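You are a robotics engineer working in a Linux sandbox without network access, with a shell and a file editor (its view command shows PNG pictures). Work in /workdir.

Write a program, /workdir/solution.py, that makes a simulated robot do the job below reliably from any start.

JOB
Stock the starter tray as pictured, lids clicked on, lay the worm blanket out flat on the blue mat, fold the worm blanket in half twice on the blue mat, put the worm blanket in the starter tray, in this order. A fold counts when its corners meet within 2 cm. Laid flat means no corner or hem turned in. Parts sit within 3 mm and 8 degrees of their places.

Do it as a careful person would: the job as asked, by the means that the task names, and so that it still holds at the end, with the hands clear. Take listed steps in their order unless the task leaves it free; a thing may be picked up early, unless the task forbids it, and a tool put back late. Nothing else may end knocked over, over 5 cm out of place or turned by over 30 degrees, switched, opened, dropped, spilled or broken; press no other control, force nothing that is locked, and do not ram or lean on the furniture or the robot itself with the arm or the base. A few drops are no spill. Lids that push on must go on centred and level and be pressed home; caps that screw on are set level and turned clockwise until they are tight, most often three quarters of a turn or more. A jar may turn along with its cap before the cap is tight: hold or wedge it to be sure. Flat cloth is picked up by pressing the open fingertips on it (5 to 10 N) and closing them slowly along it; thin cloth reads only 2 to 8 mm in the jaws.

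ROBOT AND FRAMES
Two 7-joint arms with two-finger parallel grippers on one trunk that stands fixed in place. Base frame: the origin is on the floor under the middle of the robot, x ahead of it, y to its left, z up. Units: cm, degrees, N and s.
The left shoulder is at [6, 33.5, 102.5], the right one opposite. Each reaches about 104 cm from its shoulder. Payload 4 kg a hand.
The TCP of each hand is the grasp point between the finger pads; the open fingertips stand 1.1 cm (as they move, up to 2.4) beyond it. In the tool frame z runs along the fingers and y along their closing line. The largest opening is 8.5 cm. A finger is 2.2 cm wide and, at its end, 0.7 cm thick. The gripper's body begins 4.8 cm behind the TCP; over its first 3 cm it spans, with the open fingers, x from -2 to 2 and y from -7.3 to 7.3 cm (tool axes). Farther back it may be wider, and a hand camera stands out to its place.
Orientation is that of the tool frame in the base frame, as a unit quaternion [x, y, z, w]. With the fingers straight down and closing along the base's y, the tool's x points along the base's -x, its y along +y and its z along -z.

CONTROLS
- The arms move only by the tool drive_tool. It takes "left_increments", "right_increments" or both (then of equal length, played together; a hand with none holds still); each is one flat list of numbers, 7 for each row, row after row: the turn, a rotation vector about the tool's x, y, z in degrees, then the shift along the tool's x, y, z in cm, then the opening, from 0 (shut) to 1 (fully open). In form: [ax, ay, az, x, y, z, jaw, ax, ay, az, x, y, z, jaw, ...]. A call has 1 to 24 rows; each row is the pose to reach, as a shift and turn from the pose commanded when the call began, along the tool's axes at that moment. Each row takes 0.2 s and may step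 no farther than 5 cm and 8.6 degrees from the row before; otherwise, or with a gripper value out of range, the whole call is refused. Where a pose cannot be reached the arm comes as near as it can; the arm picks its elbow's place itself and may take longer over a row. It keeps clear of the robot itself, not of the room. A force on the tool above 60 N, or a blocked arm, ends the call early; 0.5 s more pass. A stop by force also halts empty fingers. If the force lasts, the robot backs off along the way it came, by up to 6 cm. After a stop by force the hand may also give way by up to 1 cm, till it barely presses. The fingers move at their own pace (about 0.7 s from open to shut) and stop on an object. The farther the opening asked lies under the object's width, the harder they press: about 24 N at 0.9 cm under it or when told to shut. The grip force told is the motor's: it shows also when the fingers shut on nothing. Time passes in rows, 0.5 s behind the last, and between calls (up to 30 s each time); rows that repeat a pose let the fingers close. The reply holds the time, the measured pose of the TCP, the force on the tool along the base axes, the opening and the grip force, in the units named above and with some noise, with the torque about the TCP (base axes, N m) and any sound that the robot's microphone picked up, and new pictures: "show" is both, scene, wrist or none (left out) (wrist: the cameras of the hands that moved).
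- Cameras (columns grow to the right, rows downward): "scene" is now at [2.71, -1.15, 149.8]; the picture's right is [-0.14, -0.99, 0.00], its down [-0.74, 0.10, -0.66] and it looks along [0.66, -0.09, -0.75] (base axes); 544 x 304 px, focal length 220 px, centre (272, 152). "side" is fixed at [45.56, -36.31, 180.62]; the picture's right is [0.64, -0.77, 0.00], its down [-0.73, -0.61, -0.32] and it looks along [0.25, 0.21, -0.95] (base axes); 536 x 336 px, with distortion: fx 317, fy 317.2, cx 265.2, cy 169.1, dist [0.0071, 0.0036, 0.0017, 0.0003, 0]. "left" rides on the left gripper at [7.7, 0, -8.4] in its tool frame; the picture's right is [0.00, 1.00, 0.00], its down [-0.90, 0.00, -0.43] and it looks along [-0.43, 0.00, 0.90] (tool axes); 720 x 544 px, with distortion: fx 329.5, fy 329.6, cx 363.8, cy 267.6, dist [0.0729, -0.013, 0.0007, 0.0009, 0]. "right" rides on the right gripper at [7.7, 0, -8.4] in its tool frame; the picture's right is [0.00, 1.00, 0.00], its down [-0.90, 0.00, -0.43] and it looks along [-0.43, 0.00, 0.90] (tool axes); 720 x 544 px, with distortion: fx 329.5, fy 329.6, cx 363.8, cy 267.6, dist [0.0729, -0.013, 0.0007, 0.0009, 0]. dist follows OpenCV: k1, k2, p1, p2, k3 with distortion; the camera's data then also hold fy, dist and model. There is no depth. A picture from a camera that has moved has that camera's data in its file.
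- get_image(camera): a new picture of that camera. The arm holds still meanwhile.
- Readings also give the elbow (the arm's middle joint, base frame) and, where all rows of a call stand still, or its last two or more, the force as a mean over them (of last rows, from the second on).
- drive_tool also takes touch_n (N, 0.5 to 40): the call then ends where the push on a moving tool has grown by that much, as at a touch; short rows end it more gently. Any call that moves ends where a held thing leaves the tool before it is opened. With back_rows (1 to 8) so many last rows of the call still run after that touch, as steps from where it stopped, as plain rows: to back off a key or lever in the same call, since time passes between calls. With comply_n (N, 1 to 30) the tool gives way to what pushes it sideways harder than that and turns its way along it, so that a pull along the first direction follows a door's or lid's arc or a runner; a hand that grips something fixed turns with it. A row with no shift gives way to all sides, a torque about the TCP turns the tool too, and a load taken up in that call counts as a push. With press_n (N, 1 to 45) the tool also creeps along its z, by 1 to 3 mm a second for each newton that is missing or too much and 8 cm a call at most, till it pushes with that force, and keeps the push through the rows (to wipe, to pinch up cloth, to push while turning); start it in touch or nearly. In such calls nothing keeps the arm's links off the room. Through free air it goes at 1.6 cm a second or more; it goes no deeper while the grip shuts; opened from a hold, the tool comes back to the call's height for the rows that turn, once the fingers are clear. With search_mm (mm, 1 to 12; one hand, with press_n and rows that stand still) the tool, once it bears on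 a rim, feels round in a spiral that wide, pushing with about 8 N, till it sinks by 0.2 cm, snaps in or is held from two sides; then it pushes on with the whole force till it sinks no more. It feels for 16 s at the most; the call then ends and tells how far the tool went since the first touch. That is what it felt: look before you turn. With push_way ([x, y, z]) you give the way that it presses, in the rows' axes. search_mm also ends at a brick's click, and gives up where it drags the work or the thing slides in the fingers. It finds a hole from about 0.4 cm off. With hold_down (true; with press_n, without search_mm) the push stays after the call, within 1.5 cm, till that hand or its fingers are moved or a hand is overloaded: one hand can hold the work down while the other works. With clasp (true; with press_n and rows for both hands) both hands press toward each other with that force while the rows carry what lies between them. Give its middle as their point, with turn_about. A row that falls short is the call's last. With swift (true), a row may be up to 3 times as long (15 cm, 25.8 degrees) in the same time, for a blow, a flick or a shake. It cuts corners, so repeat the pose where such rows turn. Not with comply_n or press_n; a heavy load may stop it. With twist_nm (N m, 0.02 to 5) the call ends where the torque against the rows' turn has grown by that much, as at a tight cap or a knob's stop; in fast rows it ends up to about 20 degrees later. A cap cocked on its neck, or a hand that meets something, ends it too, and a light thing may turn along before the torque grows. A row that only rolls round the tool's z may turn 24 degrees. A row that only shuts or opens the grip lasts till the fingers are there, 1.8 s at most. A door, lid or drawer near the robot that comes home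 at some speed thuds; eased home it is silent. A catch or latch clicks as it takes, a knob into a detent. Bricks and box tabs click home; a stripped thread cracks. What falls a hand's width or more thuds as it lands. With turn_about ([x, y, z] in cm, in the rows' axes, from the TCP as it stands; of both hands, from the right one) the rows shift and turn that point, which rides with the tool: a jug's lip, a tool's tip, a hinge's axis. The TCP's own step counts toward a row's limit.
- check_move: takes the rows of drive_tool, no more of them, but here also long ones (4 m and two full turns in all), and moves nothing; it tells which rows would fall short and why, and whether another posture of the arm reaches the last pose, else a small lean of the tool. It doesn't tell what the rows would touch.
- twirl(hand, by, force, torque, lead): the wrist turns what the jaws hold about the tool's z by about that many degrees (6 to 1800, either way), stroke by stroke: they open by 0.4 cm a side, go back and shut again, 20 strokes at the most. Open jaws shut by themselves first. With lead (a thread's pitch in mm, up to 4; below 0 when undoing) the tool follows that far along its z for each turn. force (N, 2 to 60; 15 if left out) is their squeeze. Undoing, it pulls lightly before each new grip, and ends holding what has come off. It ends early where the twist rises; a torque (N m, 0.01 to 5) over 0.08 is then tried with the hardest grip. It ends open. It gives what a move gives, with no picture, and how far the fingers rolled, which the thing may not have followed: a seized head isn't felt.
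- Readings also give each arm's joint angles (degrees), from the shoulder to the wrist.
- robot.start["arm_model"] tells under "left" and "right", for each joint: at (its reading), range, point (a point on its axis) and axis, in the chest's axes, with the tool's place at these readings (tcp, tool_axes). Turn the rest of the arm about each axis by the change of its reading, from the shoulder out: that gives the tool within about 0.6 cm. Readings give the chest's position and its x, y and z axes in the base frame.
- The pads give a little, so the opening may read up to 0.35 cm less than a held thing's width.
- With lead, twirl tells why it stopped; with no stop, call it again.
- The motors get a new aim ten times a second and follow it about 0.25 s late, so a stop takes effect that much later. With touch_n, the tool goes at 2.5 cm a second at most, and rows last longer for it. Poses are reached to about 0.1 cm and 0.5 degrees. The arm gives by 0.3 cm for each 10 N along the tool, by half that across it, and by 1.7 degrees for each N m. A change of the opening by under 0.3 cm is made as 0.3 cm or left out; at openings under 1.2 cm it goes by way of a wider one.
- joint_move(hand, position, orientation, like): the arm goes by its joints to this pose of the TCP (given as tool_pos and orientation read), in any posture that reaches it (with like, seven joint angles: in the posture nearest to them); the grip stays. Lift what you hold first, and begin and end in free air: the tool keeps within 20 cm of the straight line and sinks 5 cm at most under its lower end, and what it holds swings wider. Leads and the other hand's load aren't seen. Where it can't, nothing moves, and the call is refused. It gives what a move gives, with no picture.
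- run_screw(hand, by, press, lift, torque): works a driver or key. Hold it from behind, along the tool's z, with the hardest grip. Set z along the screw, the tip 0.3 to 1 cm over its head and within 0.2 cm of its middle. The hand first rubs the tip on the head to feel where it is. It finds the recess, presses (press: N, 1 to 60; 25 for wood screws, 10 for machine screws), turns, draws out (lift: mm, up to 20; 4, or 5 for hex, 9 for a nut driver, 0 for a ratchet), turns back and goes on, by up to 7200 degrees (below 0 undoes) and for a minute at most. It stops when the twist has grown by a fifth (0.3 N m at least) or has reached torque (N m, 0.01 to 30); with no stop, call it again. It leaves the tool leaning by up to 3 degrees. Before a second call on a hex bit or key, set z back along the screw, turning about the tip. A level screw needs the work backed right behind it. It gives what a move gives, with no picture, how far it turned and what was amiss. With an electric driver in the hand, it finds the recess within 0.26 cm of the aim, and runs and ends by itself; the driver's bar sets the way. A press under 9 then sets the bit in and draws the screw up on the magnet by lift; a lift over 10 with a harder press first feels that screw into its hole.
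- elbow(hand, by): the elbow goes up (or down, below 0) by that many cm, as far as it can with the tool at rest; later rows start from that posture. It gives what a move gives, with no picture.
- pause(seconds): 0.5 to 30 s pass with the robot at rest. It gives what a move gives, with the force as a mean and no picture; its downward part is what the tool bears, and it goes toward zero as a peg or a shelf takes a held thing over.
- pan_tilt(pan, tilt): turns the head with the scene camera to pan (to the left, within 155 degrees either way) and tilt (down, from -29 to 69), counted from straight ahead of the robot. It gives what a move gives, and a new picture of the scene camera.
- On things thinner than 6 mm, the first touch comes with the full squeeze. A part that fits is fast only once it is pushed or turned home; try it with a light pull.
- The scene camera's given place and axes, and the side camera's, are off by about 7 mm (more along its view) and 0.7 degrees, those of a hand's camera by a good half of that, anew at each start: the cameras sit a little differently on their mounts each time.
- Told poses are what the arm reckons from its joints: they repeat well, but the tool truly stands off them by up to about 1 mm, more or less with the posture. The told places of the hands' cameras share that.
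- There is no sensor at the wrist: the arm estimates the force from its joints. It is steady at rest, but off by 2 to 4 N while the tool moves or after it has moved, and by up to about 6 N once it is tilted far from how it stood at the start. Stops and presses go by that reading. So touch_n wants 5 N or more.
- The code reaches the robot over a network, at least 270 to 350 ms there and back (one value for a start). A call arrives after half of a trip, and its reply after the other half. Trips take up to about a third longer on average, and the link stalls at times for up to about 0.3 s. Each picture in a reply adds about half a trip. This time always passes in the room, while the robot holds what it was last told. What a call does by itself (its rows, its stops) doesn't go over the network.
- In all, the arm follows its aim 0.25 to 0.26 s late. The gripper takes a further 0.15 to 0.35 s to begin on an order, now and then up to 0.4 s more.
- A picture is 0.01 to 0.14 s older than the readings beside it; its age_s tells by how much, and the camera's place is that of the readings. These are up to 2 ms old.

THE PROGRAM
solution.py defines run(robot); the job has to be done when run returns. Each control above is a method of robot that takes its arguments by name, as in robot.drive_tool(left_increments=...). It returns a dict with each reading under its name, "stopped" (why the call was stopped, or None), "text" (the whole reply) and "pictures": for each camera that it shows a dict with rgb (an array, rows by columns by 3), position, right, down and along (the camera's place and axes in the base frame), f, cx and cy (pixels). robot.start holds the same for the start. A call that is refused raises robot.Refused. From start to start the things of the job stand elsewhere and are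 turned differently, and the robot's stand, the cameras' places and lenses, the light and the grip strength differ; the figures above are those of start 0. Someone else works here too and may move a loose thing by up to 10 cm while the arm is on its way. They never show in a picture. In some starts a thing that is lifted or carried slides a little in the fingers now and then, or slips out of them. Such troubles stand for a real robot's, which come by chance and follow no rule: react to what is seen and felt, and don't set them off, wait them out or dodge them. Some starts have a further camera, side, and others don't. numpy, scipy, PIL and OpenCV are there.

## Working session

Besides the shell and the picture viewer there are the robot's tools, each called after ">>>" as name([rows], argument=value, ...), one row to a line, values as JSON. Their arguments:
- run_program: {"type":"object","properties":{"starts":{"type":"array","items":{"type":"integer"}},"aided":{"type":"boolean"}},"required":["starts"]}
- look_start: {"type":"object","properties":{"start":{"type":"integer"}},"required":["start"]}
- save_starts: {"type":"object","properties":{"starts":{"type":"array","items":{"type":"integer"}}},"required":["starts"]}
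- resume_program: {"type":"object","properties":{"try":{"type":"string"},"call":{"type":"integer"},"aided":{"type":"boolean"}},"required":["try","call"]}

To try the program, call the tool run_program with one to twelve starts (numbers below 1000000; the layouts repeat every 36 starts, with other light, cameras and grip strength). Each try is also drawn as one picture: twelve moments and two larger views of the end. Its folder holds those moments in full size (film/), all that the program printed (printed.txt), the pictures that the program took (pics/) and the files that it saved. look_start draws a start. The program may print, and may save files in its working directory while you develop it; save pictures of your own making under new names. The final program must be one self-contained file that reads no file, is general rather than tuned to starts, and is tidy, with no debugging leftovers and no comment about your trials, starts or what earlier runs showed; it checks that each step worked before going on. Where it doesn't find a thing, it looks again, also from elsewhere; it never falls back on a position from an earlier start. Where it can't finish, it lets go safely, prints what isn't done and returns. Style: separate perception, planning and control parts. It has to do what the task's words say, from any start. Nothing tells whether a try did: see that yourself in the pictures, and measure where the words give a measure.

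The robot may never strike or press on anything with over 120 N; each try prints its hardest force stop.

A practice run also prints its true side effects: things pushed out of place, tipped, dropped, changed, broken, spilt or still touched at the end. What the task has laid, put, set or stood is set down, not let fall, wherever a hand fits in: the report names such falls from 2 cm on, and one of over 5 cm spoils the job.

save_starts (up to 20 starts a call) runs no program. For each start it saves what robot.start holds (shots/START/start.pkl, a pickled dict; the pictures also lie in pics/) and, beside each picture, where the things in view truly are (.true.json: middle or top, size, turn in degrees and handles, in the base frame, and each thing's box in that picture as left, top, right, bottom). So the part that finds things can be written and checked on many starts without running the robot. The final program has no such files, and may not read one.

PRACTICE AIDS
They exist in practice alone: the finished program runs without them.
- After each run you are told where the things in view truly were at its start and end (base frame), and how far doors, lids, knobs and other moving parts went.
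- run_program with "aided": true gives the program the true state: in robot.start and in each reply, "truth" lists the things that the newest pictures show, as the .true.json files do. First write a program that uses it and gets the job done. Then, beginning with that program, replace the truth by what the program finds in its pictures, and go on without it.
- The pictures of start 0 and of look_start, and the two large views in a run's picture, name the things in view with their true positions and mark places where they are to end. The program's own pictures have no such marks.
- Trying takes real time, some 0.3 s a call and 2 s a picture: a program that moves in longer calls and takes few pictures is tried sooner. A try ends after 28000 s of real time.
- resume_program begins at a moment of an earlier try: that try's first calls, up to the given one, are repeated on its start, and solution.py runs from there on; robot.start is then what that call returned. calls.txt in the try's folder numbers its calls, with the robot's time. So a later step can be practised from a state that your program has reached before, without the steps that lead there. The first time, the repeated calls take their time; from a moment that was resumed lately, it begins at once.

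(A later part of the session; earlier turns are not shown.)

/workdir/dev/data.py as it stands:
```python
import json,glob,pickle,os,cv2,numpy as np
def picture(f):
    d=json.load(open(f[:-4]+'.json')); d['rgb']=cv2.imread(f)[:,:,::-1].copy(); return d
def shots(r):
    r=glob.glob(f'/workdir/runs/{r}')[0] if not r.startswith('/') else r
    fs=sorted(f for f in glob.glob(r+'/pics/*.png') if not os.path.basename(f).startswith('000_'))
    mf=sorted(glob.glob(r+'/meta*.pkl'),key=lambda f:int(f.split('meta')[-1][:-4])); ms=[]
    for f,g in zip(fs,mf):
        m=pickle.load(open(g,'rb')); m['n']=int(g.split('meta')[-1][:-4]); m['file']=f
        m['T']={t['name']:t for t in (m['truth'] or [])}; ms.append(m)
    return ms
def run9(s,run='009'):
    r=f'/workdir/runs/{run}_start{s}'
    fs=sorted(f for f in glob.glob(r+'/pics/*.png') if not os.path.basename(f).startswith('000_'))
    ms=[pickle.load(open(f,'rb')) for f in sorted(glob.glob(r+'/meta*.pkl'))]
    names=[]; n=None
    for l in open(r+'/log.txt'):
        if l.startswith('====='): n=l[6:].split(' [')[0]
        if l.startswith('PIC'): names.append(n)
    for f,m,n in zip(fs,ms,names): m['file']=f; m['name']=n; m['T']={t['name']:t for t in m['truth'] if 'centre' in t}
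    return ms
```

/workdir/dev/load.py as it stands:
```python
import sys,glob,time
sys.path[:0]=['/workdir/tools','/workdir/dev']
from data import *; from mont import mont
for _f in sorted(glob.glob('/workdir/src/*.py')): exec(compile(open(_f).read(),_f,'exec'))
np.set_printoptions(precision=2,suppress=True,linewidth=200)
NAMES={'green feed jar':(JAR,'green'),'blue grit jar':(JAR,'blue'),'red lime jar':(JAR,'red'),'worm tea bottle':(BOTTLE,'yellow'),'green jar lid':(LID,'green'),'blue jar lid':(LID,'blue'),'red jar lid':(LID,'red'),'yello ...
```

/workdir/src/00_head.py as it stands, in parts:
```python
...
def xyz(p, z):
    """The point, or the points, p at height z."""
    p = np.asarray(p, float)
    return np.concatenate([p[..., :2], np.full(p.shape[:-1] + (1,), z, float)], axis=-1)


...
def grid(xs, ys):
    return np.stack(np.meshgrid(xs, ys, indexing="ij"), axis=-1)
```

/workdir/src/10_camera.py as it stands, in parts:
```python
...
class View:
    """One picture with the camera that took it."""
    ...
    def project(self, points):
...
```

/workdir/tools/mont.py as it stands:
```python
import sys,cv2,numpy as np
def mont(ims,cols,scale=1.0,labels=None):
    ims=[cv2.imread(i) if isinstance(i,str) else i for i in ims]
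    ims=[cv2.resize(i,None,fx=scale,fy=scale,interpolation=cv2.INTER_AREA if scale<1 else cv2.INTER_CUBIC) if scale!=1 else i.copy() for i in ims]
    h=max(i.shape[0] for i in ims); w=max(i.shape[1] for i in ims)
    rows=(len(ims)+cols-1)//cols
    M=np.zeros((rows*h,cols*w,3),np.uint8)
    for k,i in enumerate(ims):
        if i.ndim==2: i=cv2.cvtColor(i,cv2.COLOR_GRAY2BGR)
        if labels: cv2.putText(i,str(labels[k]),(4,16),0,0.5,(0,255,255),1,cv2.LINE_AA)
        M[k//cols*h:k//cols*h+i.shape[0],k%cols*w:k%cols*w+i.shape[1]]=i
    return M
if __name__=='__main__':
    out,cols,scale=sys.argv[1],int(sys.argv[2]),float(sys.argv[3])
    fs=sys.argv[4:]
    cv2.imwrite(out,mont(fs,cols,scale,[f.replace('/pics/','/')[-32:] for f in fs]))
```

View /workdir/v/a.png

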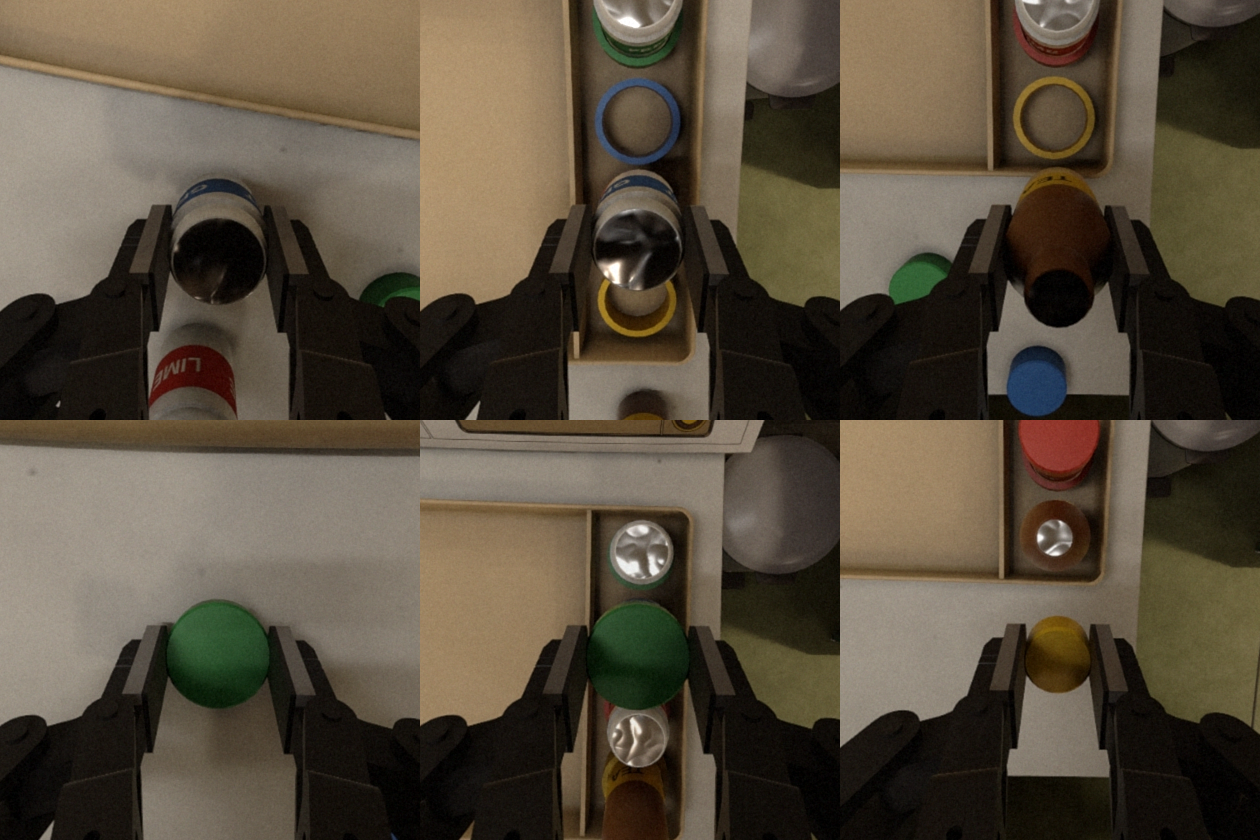

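```bash
cd /workdir && cat exp/lib1.py exp/flat1.py exp/e6.py; cat tools/pics.py
```

```text
import numpy as np, cv2, time, pickle, builtins
from scipy.spatial.transform import Rotation as Rot
np.set_printoptions(precision=2,suppress=True,linewidth=200)
_L=open('log.txt','w')
def log(*a): builtins.print(*a,file=_L,flush=True)
def which(robot):
    K=[(52.85,12.69),(44.82,10.34),(51.49,17.3),(43.72,14.29),(43.27,15.67),(53.64,8.77),(44.62,11.04),(50.53,20.01),(53.75,8.04),(45.02,9.46),(43.84,13.92),(52.65,13.62)]
    return int(np.argmin(np.linalg.norm(np.array(K)-robot.start['left_tool_pos'][:2],axis=1)))
def truth(rep,name='worm blanket'):
    for t in rep.get('truth',[]):
        if t['name']==name: return t
def blk(rep,tag=''):
    t=truth(rep)
    if t is None: log(tag,'no blanket in truth'); return None
    c=np.array(t['own_corners']); e=[np.linalg.norm(c[i]-c[j]) for i,j in((0,1),(1,2),(2,3),(3,0),(0,2),(1,3))]
    log('  TRUE',tag,c.tolist(),'open',t['lies_open'],'top',t['top_z'],'dist',np.round(e,1))
    return c
MAT_Z=74.2
SH={'left':np.array([6,33.5,102.5]),'right':np.array([6,-33.5,102.5])}
SIDE={'left':1,'right':-1}; OTHER={'left':'right','right':'left'}
UP=np.array([0,0,1.])
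def unit(v): v=np.asarray(v,float); return v/np.linalg.norm(v)
def heading(v): return np.degrees(np.arctan2(v[1],v[0]))
def way(a): a=np.radians(a); return np.array([np.cos(a),np.sin(a)])
def wrap(a,period=360): return (a+period/2)%period-period/2
def xyz(p,z): return np.array([p[0],p[1],z],float)
def ori(yaw=0,pitch=0,roll=0):
    return Rot.from_euler('ZYX',[yaw,-pitch,180+roll],degrees=True).as_matrix()
def radial(h,p): return heading(np.asarray(p)[:2]-SH[h][:2])
def reach(h,p,R): return np.linalg.norm(p-31*R[:,2]-SH[h])
def ext(w): return np.interp(w,[0,2,4,5,6,7,8.5],[2.4,2.38,2.2,2.03,1.82,1.55,1.1])
class Rig:
    def __init__(s,robot):
        s.r=robot; s.last=robot.start; s.rep=robot.start
        s.jaw={h:min(8.5,s.last[h+'_gripper_width']) for h in SH}; s.t0=time.time(); s.npic=0
    def pos(s,h): return np.array(s.last[h+'_tool_pos'],float)
    def rot(s,h): return Rot.from_quat(s.last[h+'_orientation']).as_matrix()
    def tip(s,h): return s.pos(h)+2.4*s.rot(h)[:,2]
    def force(s,h): return np.array(s.last[h+'_wrist_force'],float)
    def width(s,h): return s.last[h+'_gripper_width']
    def rows(s,h,way):
        p0,R0=s.pos(h),s.rot(h); out=[]
        for p,R,j in way:
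            out+=list(Rot.from_matrix(R0.T@R).as_rotvec(degrees=True))+list(R0.T@(p-p0))+[float(np.clip(j/8.5,0,1))]
        return [float(x) for x in out]
    def play(s,ways,**kw):
        n=len(next(iter(ways.values()))); k=0; size=int(np.ceil(n/np.ceil(n/24)))
        while k<n:
            m=min(size,n-k)
            a={h+'_increments':s.rows(h,w[k:k+m]) for h,w in ways.items()}
            s.last=s.r.drive_tool(**a,**kw)
            for h,w in ways.items(): s.jaw[h]=w[k+m-1][2]
            if s.last['stopped']:
                log('   stopped:',s.last['stopped'][:90]); break
            k+=m
        else:
            for h,w in ways.items():
                e=np.linalg.norm(s.pos(h)-w[-1][0])
                if e>0.8 and 'press_n' not in kw: log('   SHORT',h,e,w[-1][0],s.pos(h),s.last[h+'_joint angles'])
        return s.last
    def move(s,goals,step=4.5,turn=8,hold=0,nmin=1,**kw):
        ways={h:[] for h in goals}; cur={h:(s.pos(h),s.rot(h),s.jaw[h]) for h in goals}
        for i in range(len(next(iter(goals.values())))):
            n=nmin; seg={}
            for h,g in goals.items():
                p,R,j=g[i]; p0,R0,j0=cur[h]
                p=p0 if p is None else np.array(p,float); R=R0 if R is None else R; j=j0 if j is None else j
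                rv=Rot.from_matrix(R0.T@R).as_rotvec()
                n=max(n,int(np.ceil(np.linalg.norm(p-p0)/step)),int(np.ceil(np.degrees(np.linalg.norm(rv))/turn)))
                seg[h]=(p0,R0,j0,p,rv,j); cur[h]=(p,R,j)
            for h,(p0,R0,j0,p,rv,j) in seg.items():
                for t in np.arange(1,n+1)/n:
                    ways[h].append((p0+(p-p0)*t,R0@Rot.from_rotvec(rv*t).as_matrix(),j0+(j-j0)*t))
        for h in ways: ways[h]+=[ways[h][-1]]*hold
        return s.play(ways,**kw)
    def go(s,h,p=None,R=None,j=None,**kw): return s.move({h:[(p,R,j)]},**kw)
    def tips(s,goals,**kw):
        return s.move({h:[(np.array(p,float)-2.4*R[:,2],R,None) for p,R in g] for h,g in goals.items()},**kw)
    def look(s,c,tag=''):
        s.rep=s.r.get_image(camera=c); s.npic+=1
        v=View(s.rep['pictures'][c]); t=truth(s.rep)
        log('PIC',s.npic,c,tag,t['own_corners'] if t else None)
        return v
    def st(s,h,tag=''):
        log(tag,'t %.0f/%.0f'%(s.last['t'],time.time()-s.t0),h,'tip',s.tip(h),'F',s.force(h),'w',s.width(h),'g',s.last[h+'_grip_force'],'q',np.round(s.last[h+'_joint angles']).astype(int))
class View:
    def __init__(s,d):
        s.rgb=d['rgb']; s.p=np.array(d['position'],float); s.R=np.array([d['right'],d['down'],d['along']],float).T
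        s.K=np.array([[d['f'],0,d['cx']],[0,d.get('fy',d['f']),d['cy']],[0,0,1.]]); s.dist=np.array(d.get('dist',[0]*5),float)
    def proj(s,P):
        Q=(np.asarray(P,float)-s.p)@s.R; x,y=Q[...,0]/Q[...,2],Q[...,1]/Q[...,2]; r=np.minimum(x*x+y*y,3); k1,k2,p1,p2,k3=s.dist
        g=1+r*(k1+r*(k2+r*k3))
        return np.stack([s.K[0,0]*(x*g+2*p1*x*y+p2*(r+2*x*x))+s.K[0,2],s.K[1,1]*(y*g+p1*(r+2*y*y)+2*p2*x*y)+s.K[1,2]],-1)
X0,Y0,RES=48.,-24.,0.1
def topmap(v,z=MAT_Z+0.2):
    X,Y=np.meshgrid(X0+RES*np.arange(480),Y0+RES*np.arange(620),indexing='ij')
    uv=v.proj(np.stack([X,Y,np.full_like(X,z)],-1)).astype(np.float32)
    return cv2.remap(v.rgb,uv[...,0],uv[...,1],cv2.INTER_LINEAR)
def outline(v):
    m=cv2.GaussianBlur(topmap(v).astype(np.float32),(0,0),1.2)+4
    k=(np.log(m[...,0]/m[...,2])>0.35)&(m[...,0]>m[...,1]*0.95)&(m[...,1]>0.5*m[...,0])
    k[:,:int((-12.3-Y0)/RES)]=0
    k=cv2.morphologyEx(k.astype(np.uint8),cv2.MORPH_OPEN,np.ones((3,3)))
    c=max(cv2.findContours(k,cv2.RETR_EXTERNAL,cv2.CHAIN_APPROX_NONE)[0],key=cv2.contourArea)[:,0,::-1]
    return c*RES+[X0,Y0]
PARK={'left':[52,32,104],'right':[52,-22,104]}
def home(g):
    for h in SH:
        g.last=g.r.joint_move(hand=h,position=PARK[h],orientation=[float(x) for x in Rot.from_matrix(ori(0,15)).as_quat()],like=[0,15,0,95,0,55,0])
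def park(g,h): g.go(h,PARK[h],ori(0,15),8.5)
def survey(g,h='left',tag=''):
    g.go(h,[63,9.5+SIDE[h]*2,109],ori(0,15),8.5)
    return g.look(h,tag)
def pinch(g,spec,z=MAT_Z,force=7,n=3):
    # spec: {hand:(xy,R,opening)}
    at=lambda h,up:xyz(spec[h][0],z+up)-spec[h][1][:,2]*ext(spec[h][2])
    g.move({h:[(at(h,10),s[1],s[2]),(at(h,1.5),s[1],s[2])] for h,s in spec.items()})
    for h in spec:
        g.go(h,at(h,-1),step=0.45,touch_n=6); g.st(h,'touch')
        g.go(h,None,None,0,nmin=n,press_n=force); g.st(h,'pinch')
        g.go(h,g.pos(h)+[0,0,0.4],None,0,hold=2); g.st(h,'eased')
def release(g,hands,j=4,up=9):
    g.move({h:[(None,None,j)] for h in hands},hold=1)
    g.move({h:[(g.pos(h)+[0,0,up],None,None)] for h in hands},step=3)
def outline(v):
    m=cv2.GaussianBlur(topmap(v).astype(np.float32),(0,0),1.2)+4
    k=(np.log(m[...,0]/m[...,2])>0.45)&(m[...,0]>m[...,1]*0.95)&(m[...,1]>0.5*m[...,0])
    k[int((66.3-X0)/RES):,:int((-12.3-Y0)/RES)]=0
    k[:int((50.3-X0)/RES)]=0
    k=cv2.morphologyEx(k.astype(np.uint8),cv2.MORPH_OPEN,np.ones((3,3)))
    c=max(cv2.findContours(k,cv2.RETR_EXTERNAL,cv2.CHAIN_APPROX_NONE)[0],key=cv2.contourArea)[:,0,::-1]
    return c*RES+[X0,Y0]
def resample(o,ds=0.1):
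    o=np.vstack([o,o[:1]]); s=np.r_[0,np.cumsum(np.linalg.norm(np.diff(o,axis=0),axis=1))]
    t=np.arange(0,s[-1],ds); return np.c_[np.interp(t,s,o[:,0]),np.interp(t,s,o[:,1])]
def corners(o,arm=3.0):
    o=resample(cv2.approxPolyDP(o.astype(np.float32),0.09,True)[:,0].astype(float))
    if cv2.contourArea(o.astype(np.float32),True)<0: o=o[::-1]
    n=int(arm/0.1); a=np.roll(o,n,0)-o; b=np.roll(o,-n,0)-o
    ang=np.degrees(np.arctan2(b[:,0]*a[:,1]-b[:,1]*a[:,0],(a*b).sum(1)))%360
    out=[]
    for i in np.argsort(ang):
        if ang[i]>135: break
        if any(np.linalg.norm(o[i]-c['p'])<2.5 for c in out): continue
        dev=0
        for sg,e in((-1,a[i]),(1,b[i])):
            q=o[(i+sg*np.arange(n))%len(o)]-o[i]; e=unit(e); dev=max(dev,np.abs(q[:,0]*e[1]-q[:,1]*e[0]).max())
        out.append(dict(p=o[i],prev=unit(a[i]),next=unit(b[i]),ang=ang[i],dev=dev,cost=abs(ang[i]-90)/15+dev/0.15))
    return out
def lean(h,p,closing,prefer=15,z=76.5):
    # orientation closing along 'closing' (deg), leaning outward enough to reach
    yaw=radial(h,p)+wrap(closing+90-radial(h,p),180)
    for pitch in range(prefer,61,5):
        if reach(h,xyz(p,z),ori(yaw,pitch))<69.5: break
    return yaw,pitch
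def pinch2(g,spec,z=MAT_Z,force=6,n=4):
    # spec: {hand:(xy,R,opening,shift)}; shift: world xy motion while closing
    at=lambda h,up:xyz(spec[h][0],z+up)-spec[h][1][:,2]*ext(spec[h][2])
    g.move({h:[(at(h,9),s[1],s[2]),(at(h,1.5),s[1],s[2]),(at(h,0.5),s[1],s[2])] for h,s in spec.items()})
    g.move({h:[(None,None,None)] for h in spec},nmin=3,press_n=force)
    for h in spec: g.st(h,'touch')
    g.move({h:[(g.pos(h)+xyz(s[3],0),None,0)] for h,s in spec.items()},nmin=n,hold=1,press_n=force)
    for h in spec: g.st(h,'pinch')
    g.move({h:[(g.pos(h)+[0,0,0.4],None,0)] for h in spec},hold=2)
    for h in spec: g.st(h,'eased')
def seq(*ws): return {h:[w[h] for w in ws] for h in ws[0]}
def tail_spec(h,o,back,d=2.2):
    t=o[np.argmin(o@back)]
    near=o[np.linalg.norm(o-t,axis=1)<5]; b=unit(near.mean(0)-t)
    yaw=heading(b); log('tail',t,'heading',yaw)
    return (t+b*d,ori(yaw,15),5.5,(0,0))
def strip(g,h,x=60):
    s=SIDE[h]; far=5-s*22; near=5+s*22
    g.tips({h:[(g.tip(h)+[0,0,14],g.rot(h)),([x,far+s*3,MAT_Z+44],ori(-s*50,40))]},step=4,hold=1)
    g.tips({h:[([x,far+s*2,MAT_Z+39],ori(-s*50,40)),([x,near-s*5,MAT_Z+6],ori(-s*85,25)),([x,near,MAT_Z+2],ori(-s*85,25))]},step=3); g.st(h,'laid'); blk(g.last)
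def to_triangle(g):
    o=outline(survey(g,'left','heap')); c=o.mean(0)
    cs=[q for q in corners(o) if np.linalg.norm(q['p']-c)>0.75*np.linalg.norm(o-c,axis=1).max()]
    q=min(cs,key=lambda q:q['cost']) if cs else dict(p=o[np.argmax(np.linalg.norm(o-c,axis=1))])
    b=unit(q['prev']+q['next']) if cs else unit(c-q['p'])
    p=q['p']+b*1.8; h='left' if p[1]>0 else 'right'; log('first',q,h)
    if h=='right': park(g,'left')
    yaw,pitch=lean(h,p,heading(b)+90,10)
    if pitch>40: yaw,pitch=lean(h,p,heading(b),10)
    pinch2(g,{h:(p,ori(yaw,pitch),5,(0,0))})
    for it in range(5):
        strip(g,h); f=OTHER[h]
        g.go(f,[58,5+SIDE[f]*12,100],ori(0,15),8.5); o=outline(g.look(f,'strip'))
        L=np.linalg.norm(o-g.tip(h)[:2],axis=1).max(); log('length',L)
        ok=L>=38.0-0.7*it
        if not ok: release(g,[h]); park(g,h)
        pinch2(g,{f:tail_spec(f,o,np.array([0,SIDE[h]]))})
        if ok: break
        h=f
    D=min(39.5,L-1.8); log('D',D)
    both=lambda x,z,D,y=5,p=25,a=85:{h:([x,y+SIDE[h]*D/2,MAT_Z+z],ori(-SIDE[h]*a,p)) for h in SH}
    g.tips(seq(both(62,14,D-1),both(76,27,D,8,35,55)),step=3,hold=3); blk(g.last,'hang')
    g.tips(seq(both(77,22,D,8,35,55),both(61,5,D),both(56,2,D)),step=2.2); blk(g.last,'laid')
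    release(g,['left','right']); park(g,'right')
def edge_spec(h,p,e,inward,mode,prefer=20):
    # p corner, e unit along held edge, inward unit along the other edge
    if mode=='along':   # closing along the held edge, both fingers on the cloth
        w=3.6; c=p+e*(0.7+w/2)+inward*1.0; cl=heading(e); sh=e*w/2
    if mode=='along0':   # outer finger off the cloth
        w=4.0; c=p+e*(w/2-0.4)+inward*1.0; cl=heading(e); sh=e*w/2
    if mode=='across':
        w=4.0; c=p+e*1.2+inward*(w/2-0.5); cl=heading(inward); sh=inward*w/2
    if mode=='diag':
        w=4.4; b=unit(e+inward); c=p+b*(w/2-0.5); cl=heading(b); sh=b*w/2
    if mode=='ridge':
        w=4.4; b=unit(e+inward); c=p+b*1.9; cl=heading(b)+90; sh=b*0
    yaw,pitch=lean(h,c,cl,prefer)
    log('spec',h,mode,c,yaw,pitch)
    return (c,ori(yaw,pitch),w,sh)
def from_triangle(g):
    o=outline(survey(g,'left','triangle')); blk(g.rep)
    ends={'left':o[np.argmax(o[:,1])],'right':o[np.argmin(o[:,1])]}
    cs=[q for q in corners(o) if q['p'][0]>min(e[0] for e in ends.values())+12]
    for q in cs: log('  corner',q['p'],round(q['ang']),round(q['cost'],1))
    q=min(cs,key=lambda q:q['cost'])
    h=max(ends,key=lambda h:np.linalg.norm(ends[h]-q['p'])); f=OTHER[h]
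    t=unit(ends[h]-q['p']); e,i=(q['prev'],q['next']) if q['prev']@t>q['next']@t else (q['next'],q['prev'])
    log('edge',h,np.linalg.norm(ends[h]-q['p']))
    park(g,'left')
    pinch2(g,{h:tail_spec(h,o,np.array([0,-SIDE[h]])),f:edge_spec(f,q['p'],e,i,'along0')})
    D=31.0
    both=lambda x,z,D,p=25:{k:([x,9.5+SIDE[k]*D/2,MAT_Z+z],ori(-SIDE[k]*(40 if k==h else 0),p)) for k in SH}
    up={k:(g.tip(k)+[0,0,16],g.rot(k)) for k in SH}
    g.tips(seq(up,both(64,30,D-1),both(57,31,D)),step=3,hold=3); blk(g.last,'hang'); g.look('scene','curtain')
    g.tips(seq(both(54,26,D),both(76,5,D,30),both(80,1.5,D,30)),step=2.2); blk(g.last,'laid')
    release(g,['left','right']); park(g,'right')
    survey(g,'left','pass1'); return blk(g.rep,'PASS1')
def side_corners(c,far):
    i=np.argsort(c[:,0]); a=c[i[2:] if far else i[:2],:2]; b=c[i[:2] if far else i[2:],:2]
    a=a[np.argsort(-a[:,1])]; b=b[np.argsort(-b[:,1])]
    return dict(zip(('left','right'),a)),dict(zip(('left','right'),b))
def take_edge(g,c,far,mode,prefer=20):
    a,b=side_corners(c,far); spec={}
    for h in SH:
        e=unit(a[OTHER[h]]-a[h]); i=np.array([e[1],-e[0]]); i*=np.sign(i@(b[h]-a[h]))
        spec[h]=edge_spec(h,a[h],e,i,mode,prefer)
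    park(g,'left'); pinch2(g,spec); blk(g.last,'pinched')
    for h in SH: g.look(h,'pinched')
    return spec,a,b
def spread(g,spec,how):
    if how=='press':
        g.move({h:[(None,None,None)] for h in spec},nmin=3,press_n=4)
        g.move({h:[(g.pos(h)-xyz(s[3],0),None,s[2])] for h,s in spec.items()},nmin=6,hold=1,press_n=4)
    elif how=='skim':
        g.move({h:[(g.pos(h)-xyz(s[3],0)-[0,0,0.2],None,s[2])] for h,s in spec.items()},nmin=6,hold=1)
    else:
        g.move({h:[(None,None,s[2]+1)] for h,s in spec.items()},hold=1)
    for h in spec: g.look(h,'opened')
    blk(g.last,'opened')
    g.move({h:[(g.pos(h)+[0,0,9],None,None)] for h in spec},step=3)
def relay(g,c,mode,how):
    spec,a,b=take_edge(g,c,False,mode)
    T={h:g.tip(h) for h in SH}; D=np.linalg.norm(T['left']-T['right']); turn=wrap(90-heading(T['left']-T['right']))
    Q=Rot.from_euler('z',turn,degrees=True).as_matrix(); R={h:Q@g.rot(h) for h in SH}
    def both(x,z):
        out={}
        for h in SH:
            p=np.array([x,9.5+SIDE[h]*D/2,MAT_Z+z])
            for tilt in range(0,60,3):
                Rr=Rot.from_euler('y',-tilt,degrees=True).as_matrix()@R[h]
                if reach(h,p-2.4*Rr[:,2],Rr)<70: break
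            out[h]=(p,Rr)
        return out
    g.tips(seq(both(62,12),both(74,28),both(83,28)),step=3,hold=3); blk(g.last,'hang')
    g.tips(seq(both(83,24),both(63,4),both(58,0.5 if how!='drop' else 2)),step=2); blk(g.last,'laid')
    spread(g,spec,how); park(g,'right')
    survey(g,'left','pass2'); return blk(g.rep,'PASS2')
def fold1(g,c,mode,how):
    spec,a,b=take_edge(g,c,False,mode)
    T={h:g.tip(h) for h in SH}; R={h:g.rot(h) for h in SH}; ws=[]
    for t in np.linspace(0,1,15)[1:]:
        w={}
        for h in SH:
            n=unit(b[h]-a[h]); inset=(T[h][:2]-a[h])@n
            end=T[h][:2]+(b[h]-a[h])-2*inset*n
            p=xyz(T[h][:2]+(end-T[h][:2])*t,MAT_Z+0.4+1.1*t+10.5*np.sin(np.pi*t)**0.8 if t<1 else MAT_Z+1.5)
            for tilt in range(0,60,2):
                Rr=Rot.from_euler('y',-tilt,degrees=True).as_matrix()@R[h]
                if reach(h,p-2.4*Rr[:,2],Rr)<70: break
            w[h]=(p,Rr)
        ws.append(w)
    g.tips(seq(*ws),step=4,hold=1); blk(g.last,'over')
    for h in SH: g.st(h,'over'); g.look(h,'over')
    spread(g,spec,how); park(g,'right')
    survey(g,'left','fold1'); return blk(g.rep,'FOLD1')
def run(robot):
    g=Rig(robot); k=which(robot); blk(robot.start)
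    home(g); to_triangle(g)
    c=from_triangle(g)
    mode,how,fm={0:('along','press','along'),1:('along0','skim','across'),2:('ridge','press','ridge'),3:('diag','drop','diag'),5:('along','skim','along0'),6:('ridge','drop','across'),8:('across','skim','diag'),9:('along0','drop','ridge')}[k]
    log('VARIANT',mode,how,fm)
    c=relay(g,c,mode,how)
    c=fold1(g,c,fm,'drop')
import sys,glob,re,os
sys.path.insert(0,os.path.dirname(__file__))
def tagged(run):
    files=sorted(f for f in glob.glob(run+'/pics/*.png') if not os.path.basename(f).startswith('000_'))
    tags=[l.split()[3] for l in open(run+'/log.txt') if l.startswith('PIC')]
    return list(zip(tags,files))
if __name__=='__main__':
    tags=sys.argv[1].split(',')
    for r in sys.argv[2:]:
        for t,f in tagged(r):
            if t in tags: print(f)
```

```bash
cd /workdir && ls runs/008_start2/pics | head -40; grep -n "PIC" runs/008_start2/log.txt | cut -c1-200
```

```text
000_left.json
000_left.png
000_right.json
000_right.png
000_scene.json
000_scene.png
000_side.json
000_side.png
006_left.json
006_left.png
018_right.json
018_right.png
033_left.json
033_left.png
043_scene.json
043_scene.png
051_left.json
051_left.png
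059_left.json
059_left.png
060_right.json
060_right.png
067_left.json
067_left.png
068_right.json
068_right.png
072_left.json
072_left.png
080_left.json
080_left.png
081_right.json
081_right.png
083_left.json
083_left.png
084_right.json
084_right.png
087_left.json
087_left.png
088_right.json
088_right.png
2:PIC 1 left heap [[70.4, 14.2, 74.3], [62.2, 1.4, 75.8], [74.7, 15.4, 77.3], [77.6, 21.6, 74.3]]
9:PIC 2 right strip [[54.6, -5.1, 74.3], [59.7, 29.4, 76.8], [64.5, 13.1, 74.3], [62.9, -14.6, 74.1]]
18:PIC 3 left triangle [[63.6, 16.0, 74.3], [54.9, 26.5, 74.6], [77.3, 31.1, 74.3], [65.6, 2.5, 74.3]]
31:PIC 4 scene curtain [[54.7, -7.5, 81.1], [53.8, 27.9, 82.3], [56.9, 24.5, 104.8], [55.3, -7.2, 106.0]]
34:PIC 5 left pass1 [[55.7, -9.2, 74.3], [54.7, 27.2, 74.3], [80.4, 24.9, 74.3], [81.2, -7.3, 74.3]]
46:PIC 6 left pinched [[55.8, -9.1, 74.5], [55.4, 26.5, 74.9], [80.4, 24.9, 74.3], [81.2, -7.3, 74.3]]
47:PIC 7 right pinched [[55.8, -9.1, 74.5], [55.4, 26.5, 74.9], [80.4, 24.9, 74.3], [81.2, -7.3, 74.3]]
50:PIC 8 left opened [[57.2, -7.8, 74.9], [57.4, 26.9, 75.2], [82.7, 25.1, 74.3], [83.4, -6.9, 74.3]]
51:PIC 9 right opened [[57.2, -7.8, 74.9], [57.4, 26.9, 75.2], [82.7, 25.1, 74.3], [83.4, -6.9, 74.3]]
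53:PIC 10 left pass2 [[57.2, -7.8, 74.9], [57.4, 26.9, 75.2], [82.7, 25.1, 74.3], [83.4, -6.9, 74.3]]
64:PIC 11 left pinched [[57.1, -7.7, 75.1], [57.7, 26.8, 75.4], [82.3, 25.4, 74.3], [83.4, -6.9, 74.3]]
65:PIC 12 right pinched [[57.1, -7.7, 75.1], [57.7, 26.8, 75.4], [82.3, 25.4, 74.3], [83.4, -6.9, 74.3]]
68:PIC 13 left over [[80.6, -7.0, 76.1], [79.7, 25.3, 76.6], [82.3, 25.3, 74.3], [83.4, -6.9, 74.3]]
70:PIC 14 right over [[80.6, -7.0, 76.1], [79.7, 25.3, 76.6], [82.3, 25.3, 74.3], [83.4, -6.9, 74.3]]
71:PIC 15 left opened [[80.0, -7.3, 76.1], [79.3, 25.8, 75.6], [82.3, 25.3, 74.3], [83.4, -6.9, 74.3]]
72:PIC 16 right opened [[80.0, -7.3, 76.1], [79.3, 25.8, 75.6], [82.3, 25.3, 74.3], [83.4, -6.9, 74.3]]
74:PIC 17 left fold1 [[80.0, -7.3, 76.1], [79.7, 25.8, 76.0], [82.3, 25.3, 74.3], [83.4, -6.9, 74.3]]
```

```bash
cd /workdir && P=runs/008_start2/pics; python tools/mont.py v/a.png 3 0.75 $P/006_left.png $P/018_right.png $P/033_left.png $P/051_left.png $P/059_left.png $P/067_left.png $P/072_left.png $P/083_left.png $(ls $P/*_left.png | tail -1)
```

```text
(no output)
```

View /workdir/v/a.png

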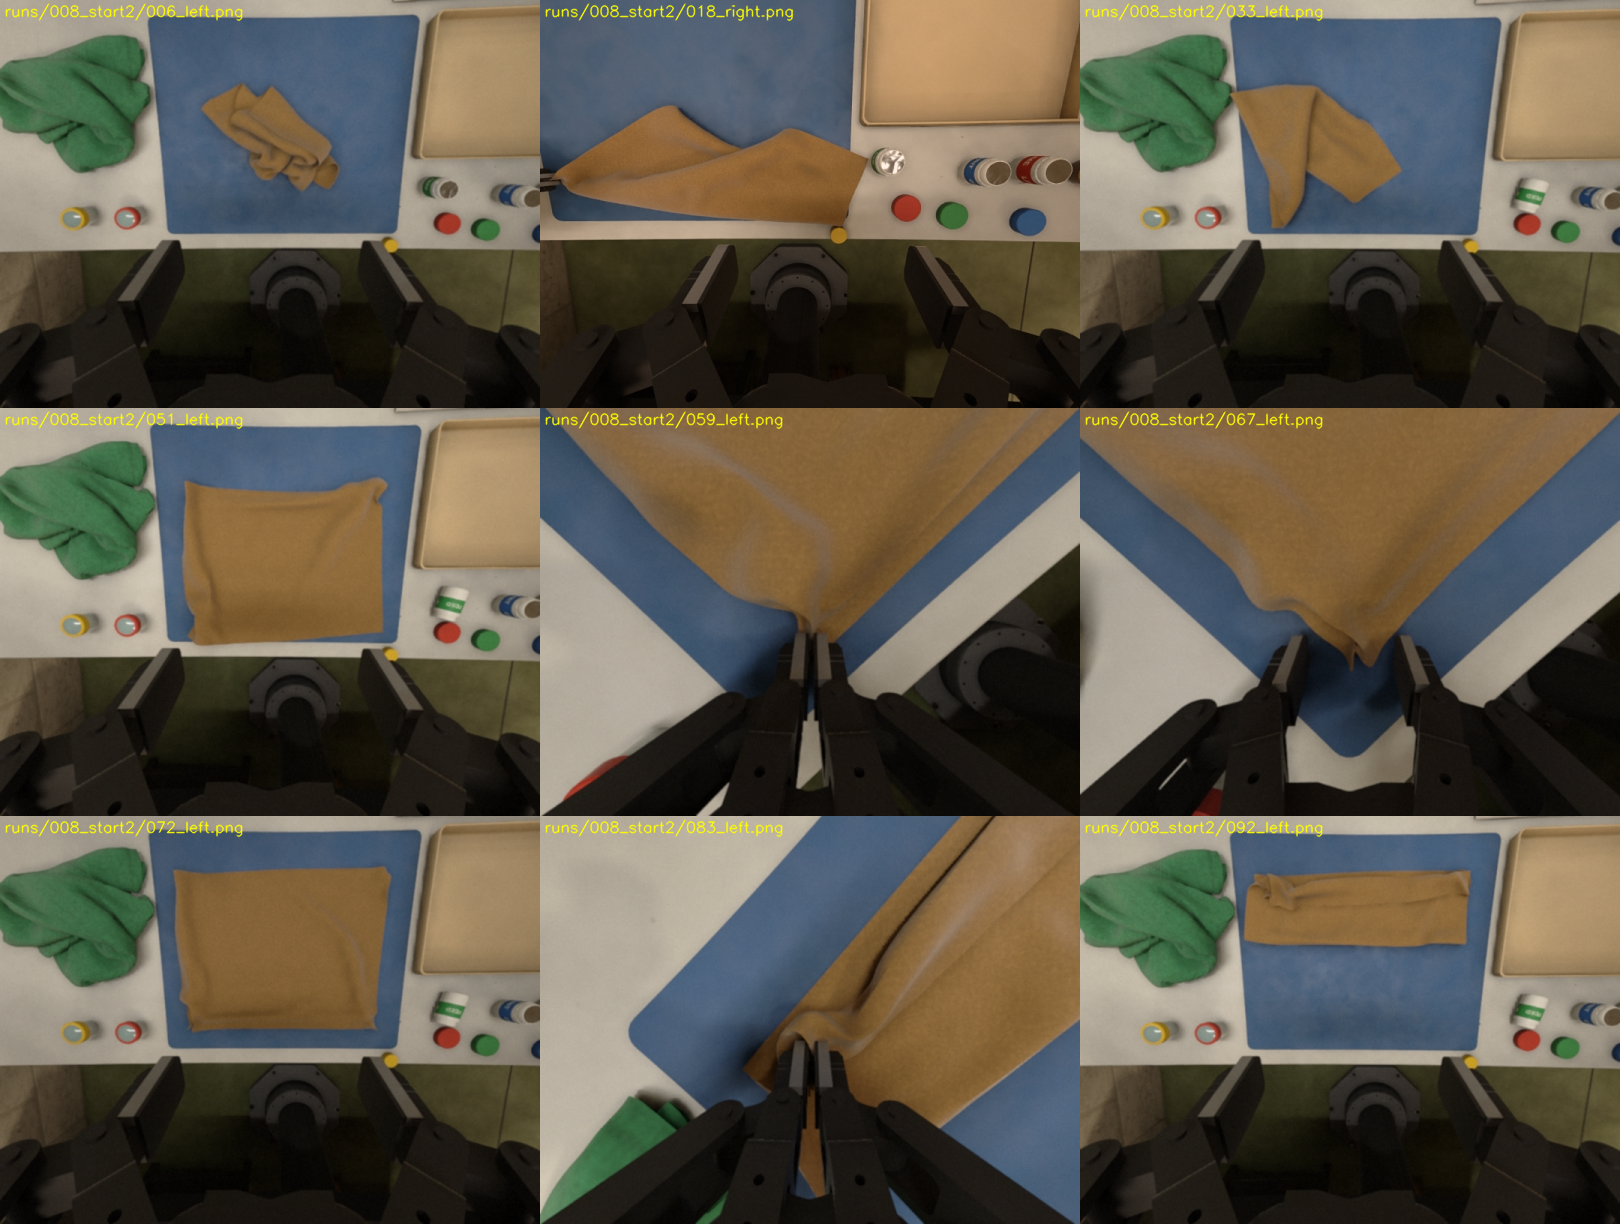

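```bash
cd /workdir && python - <<'E'
exec(open('/workdir/dev/load.py').read())
def top(f,C,res=0.05):
    v=View(picture(f)); xs=np.arange(92,50,-res); ys=np.arange(34,-14,-res)
    uv=v.project(xyz(grid(xs,ys),74.4)).astype(np.float32)
    m=cv2.remap(v.rgb,uv[...,0],uv[...,1],cv2.INTER_CUBIC)
    g=np.clip(m*330,0,255).astype(np.uint8)[:,:,::-1].copy()
    for i,c in enumerate(C):
        p=(int((34-c[1])/res),int((92-c[0])/res)); cv2.circle(g,p,4,(0,0,255),1); cv2.putText(g,str(i),p,0,0.6,(0,0,255))
    return g
P='runs/008_start2/pics/'
a=top(P+'051_left.png',[[55.7, -9.2, 74.3], [54.7, 27.2, 74.3], [80.4, 24.9, 74.3], [81.2, -7.3, 74.3]])
b=top(P+'072_left.png',[[57.2, -7.8, 74.9], [57.4, 26.9, 75.2], [82.7, 25.1, 74.3], [83.4, -6.9, 74.3]])
cv2.imwrite('v/a.png',mont([a,b],2,1))
E
```

```text
(no output)
```

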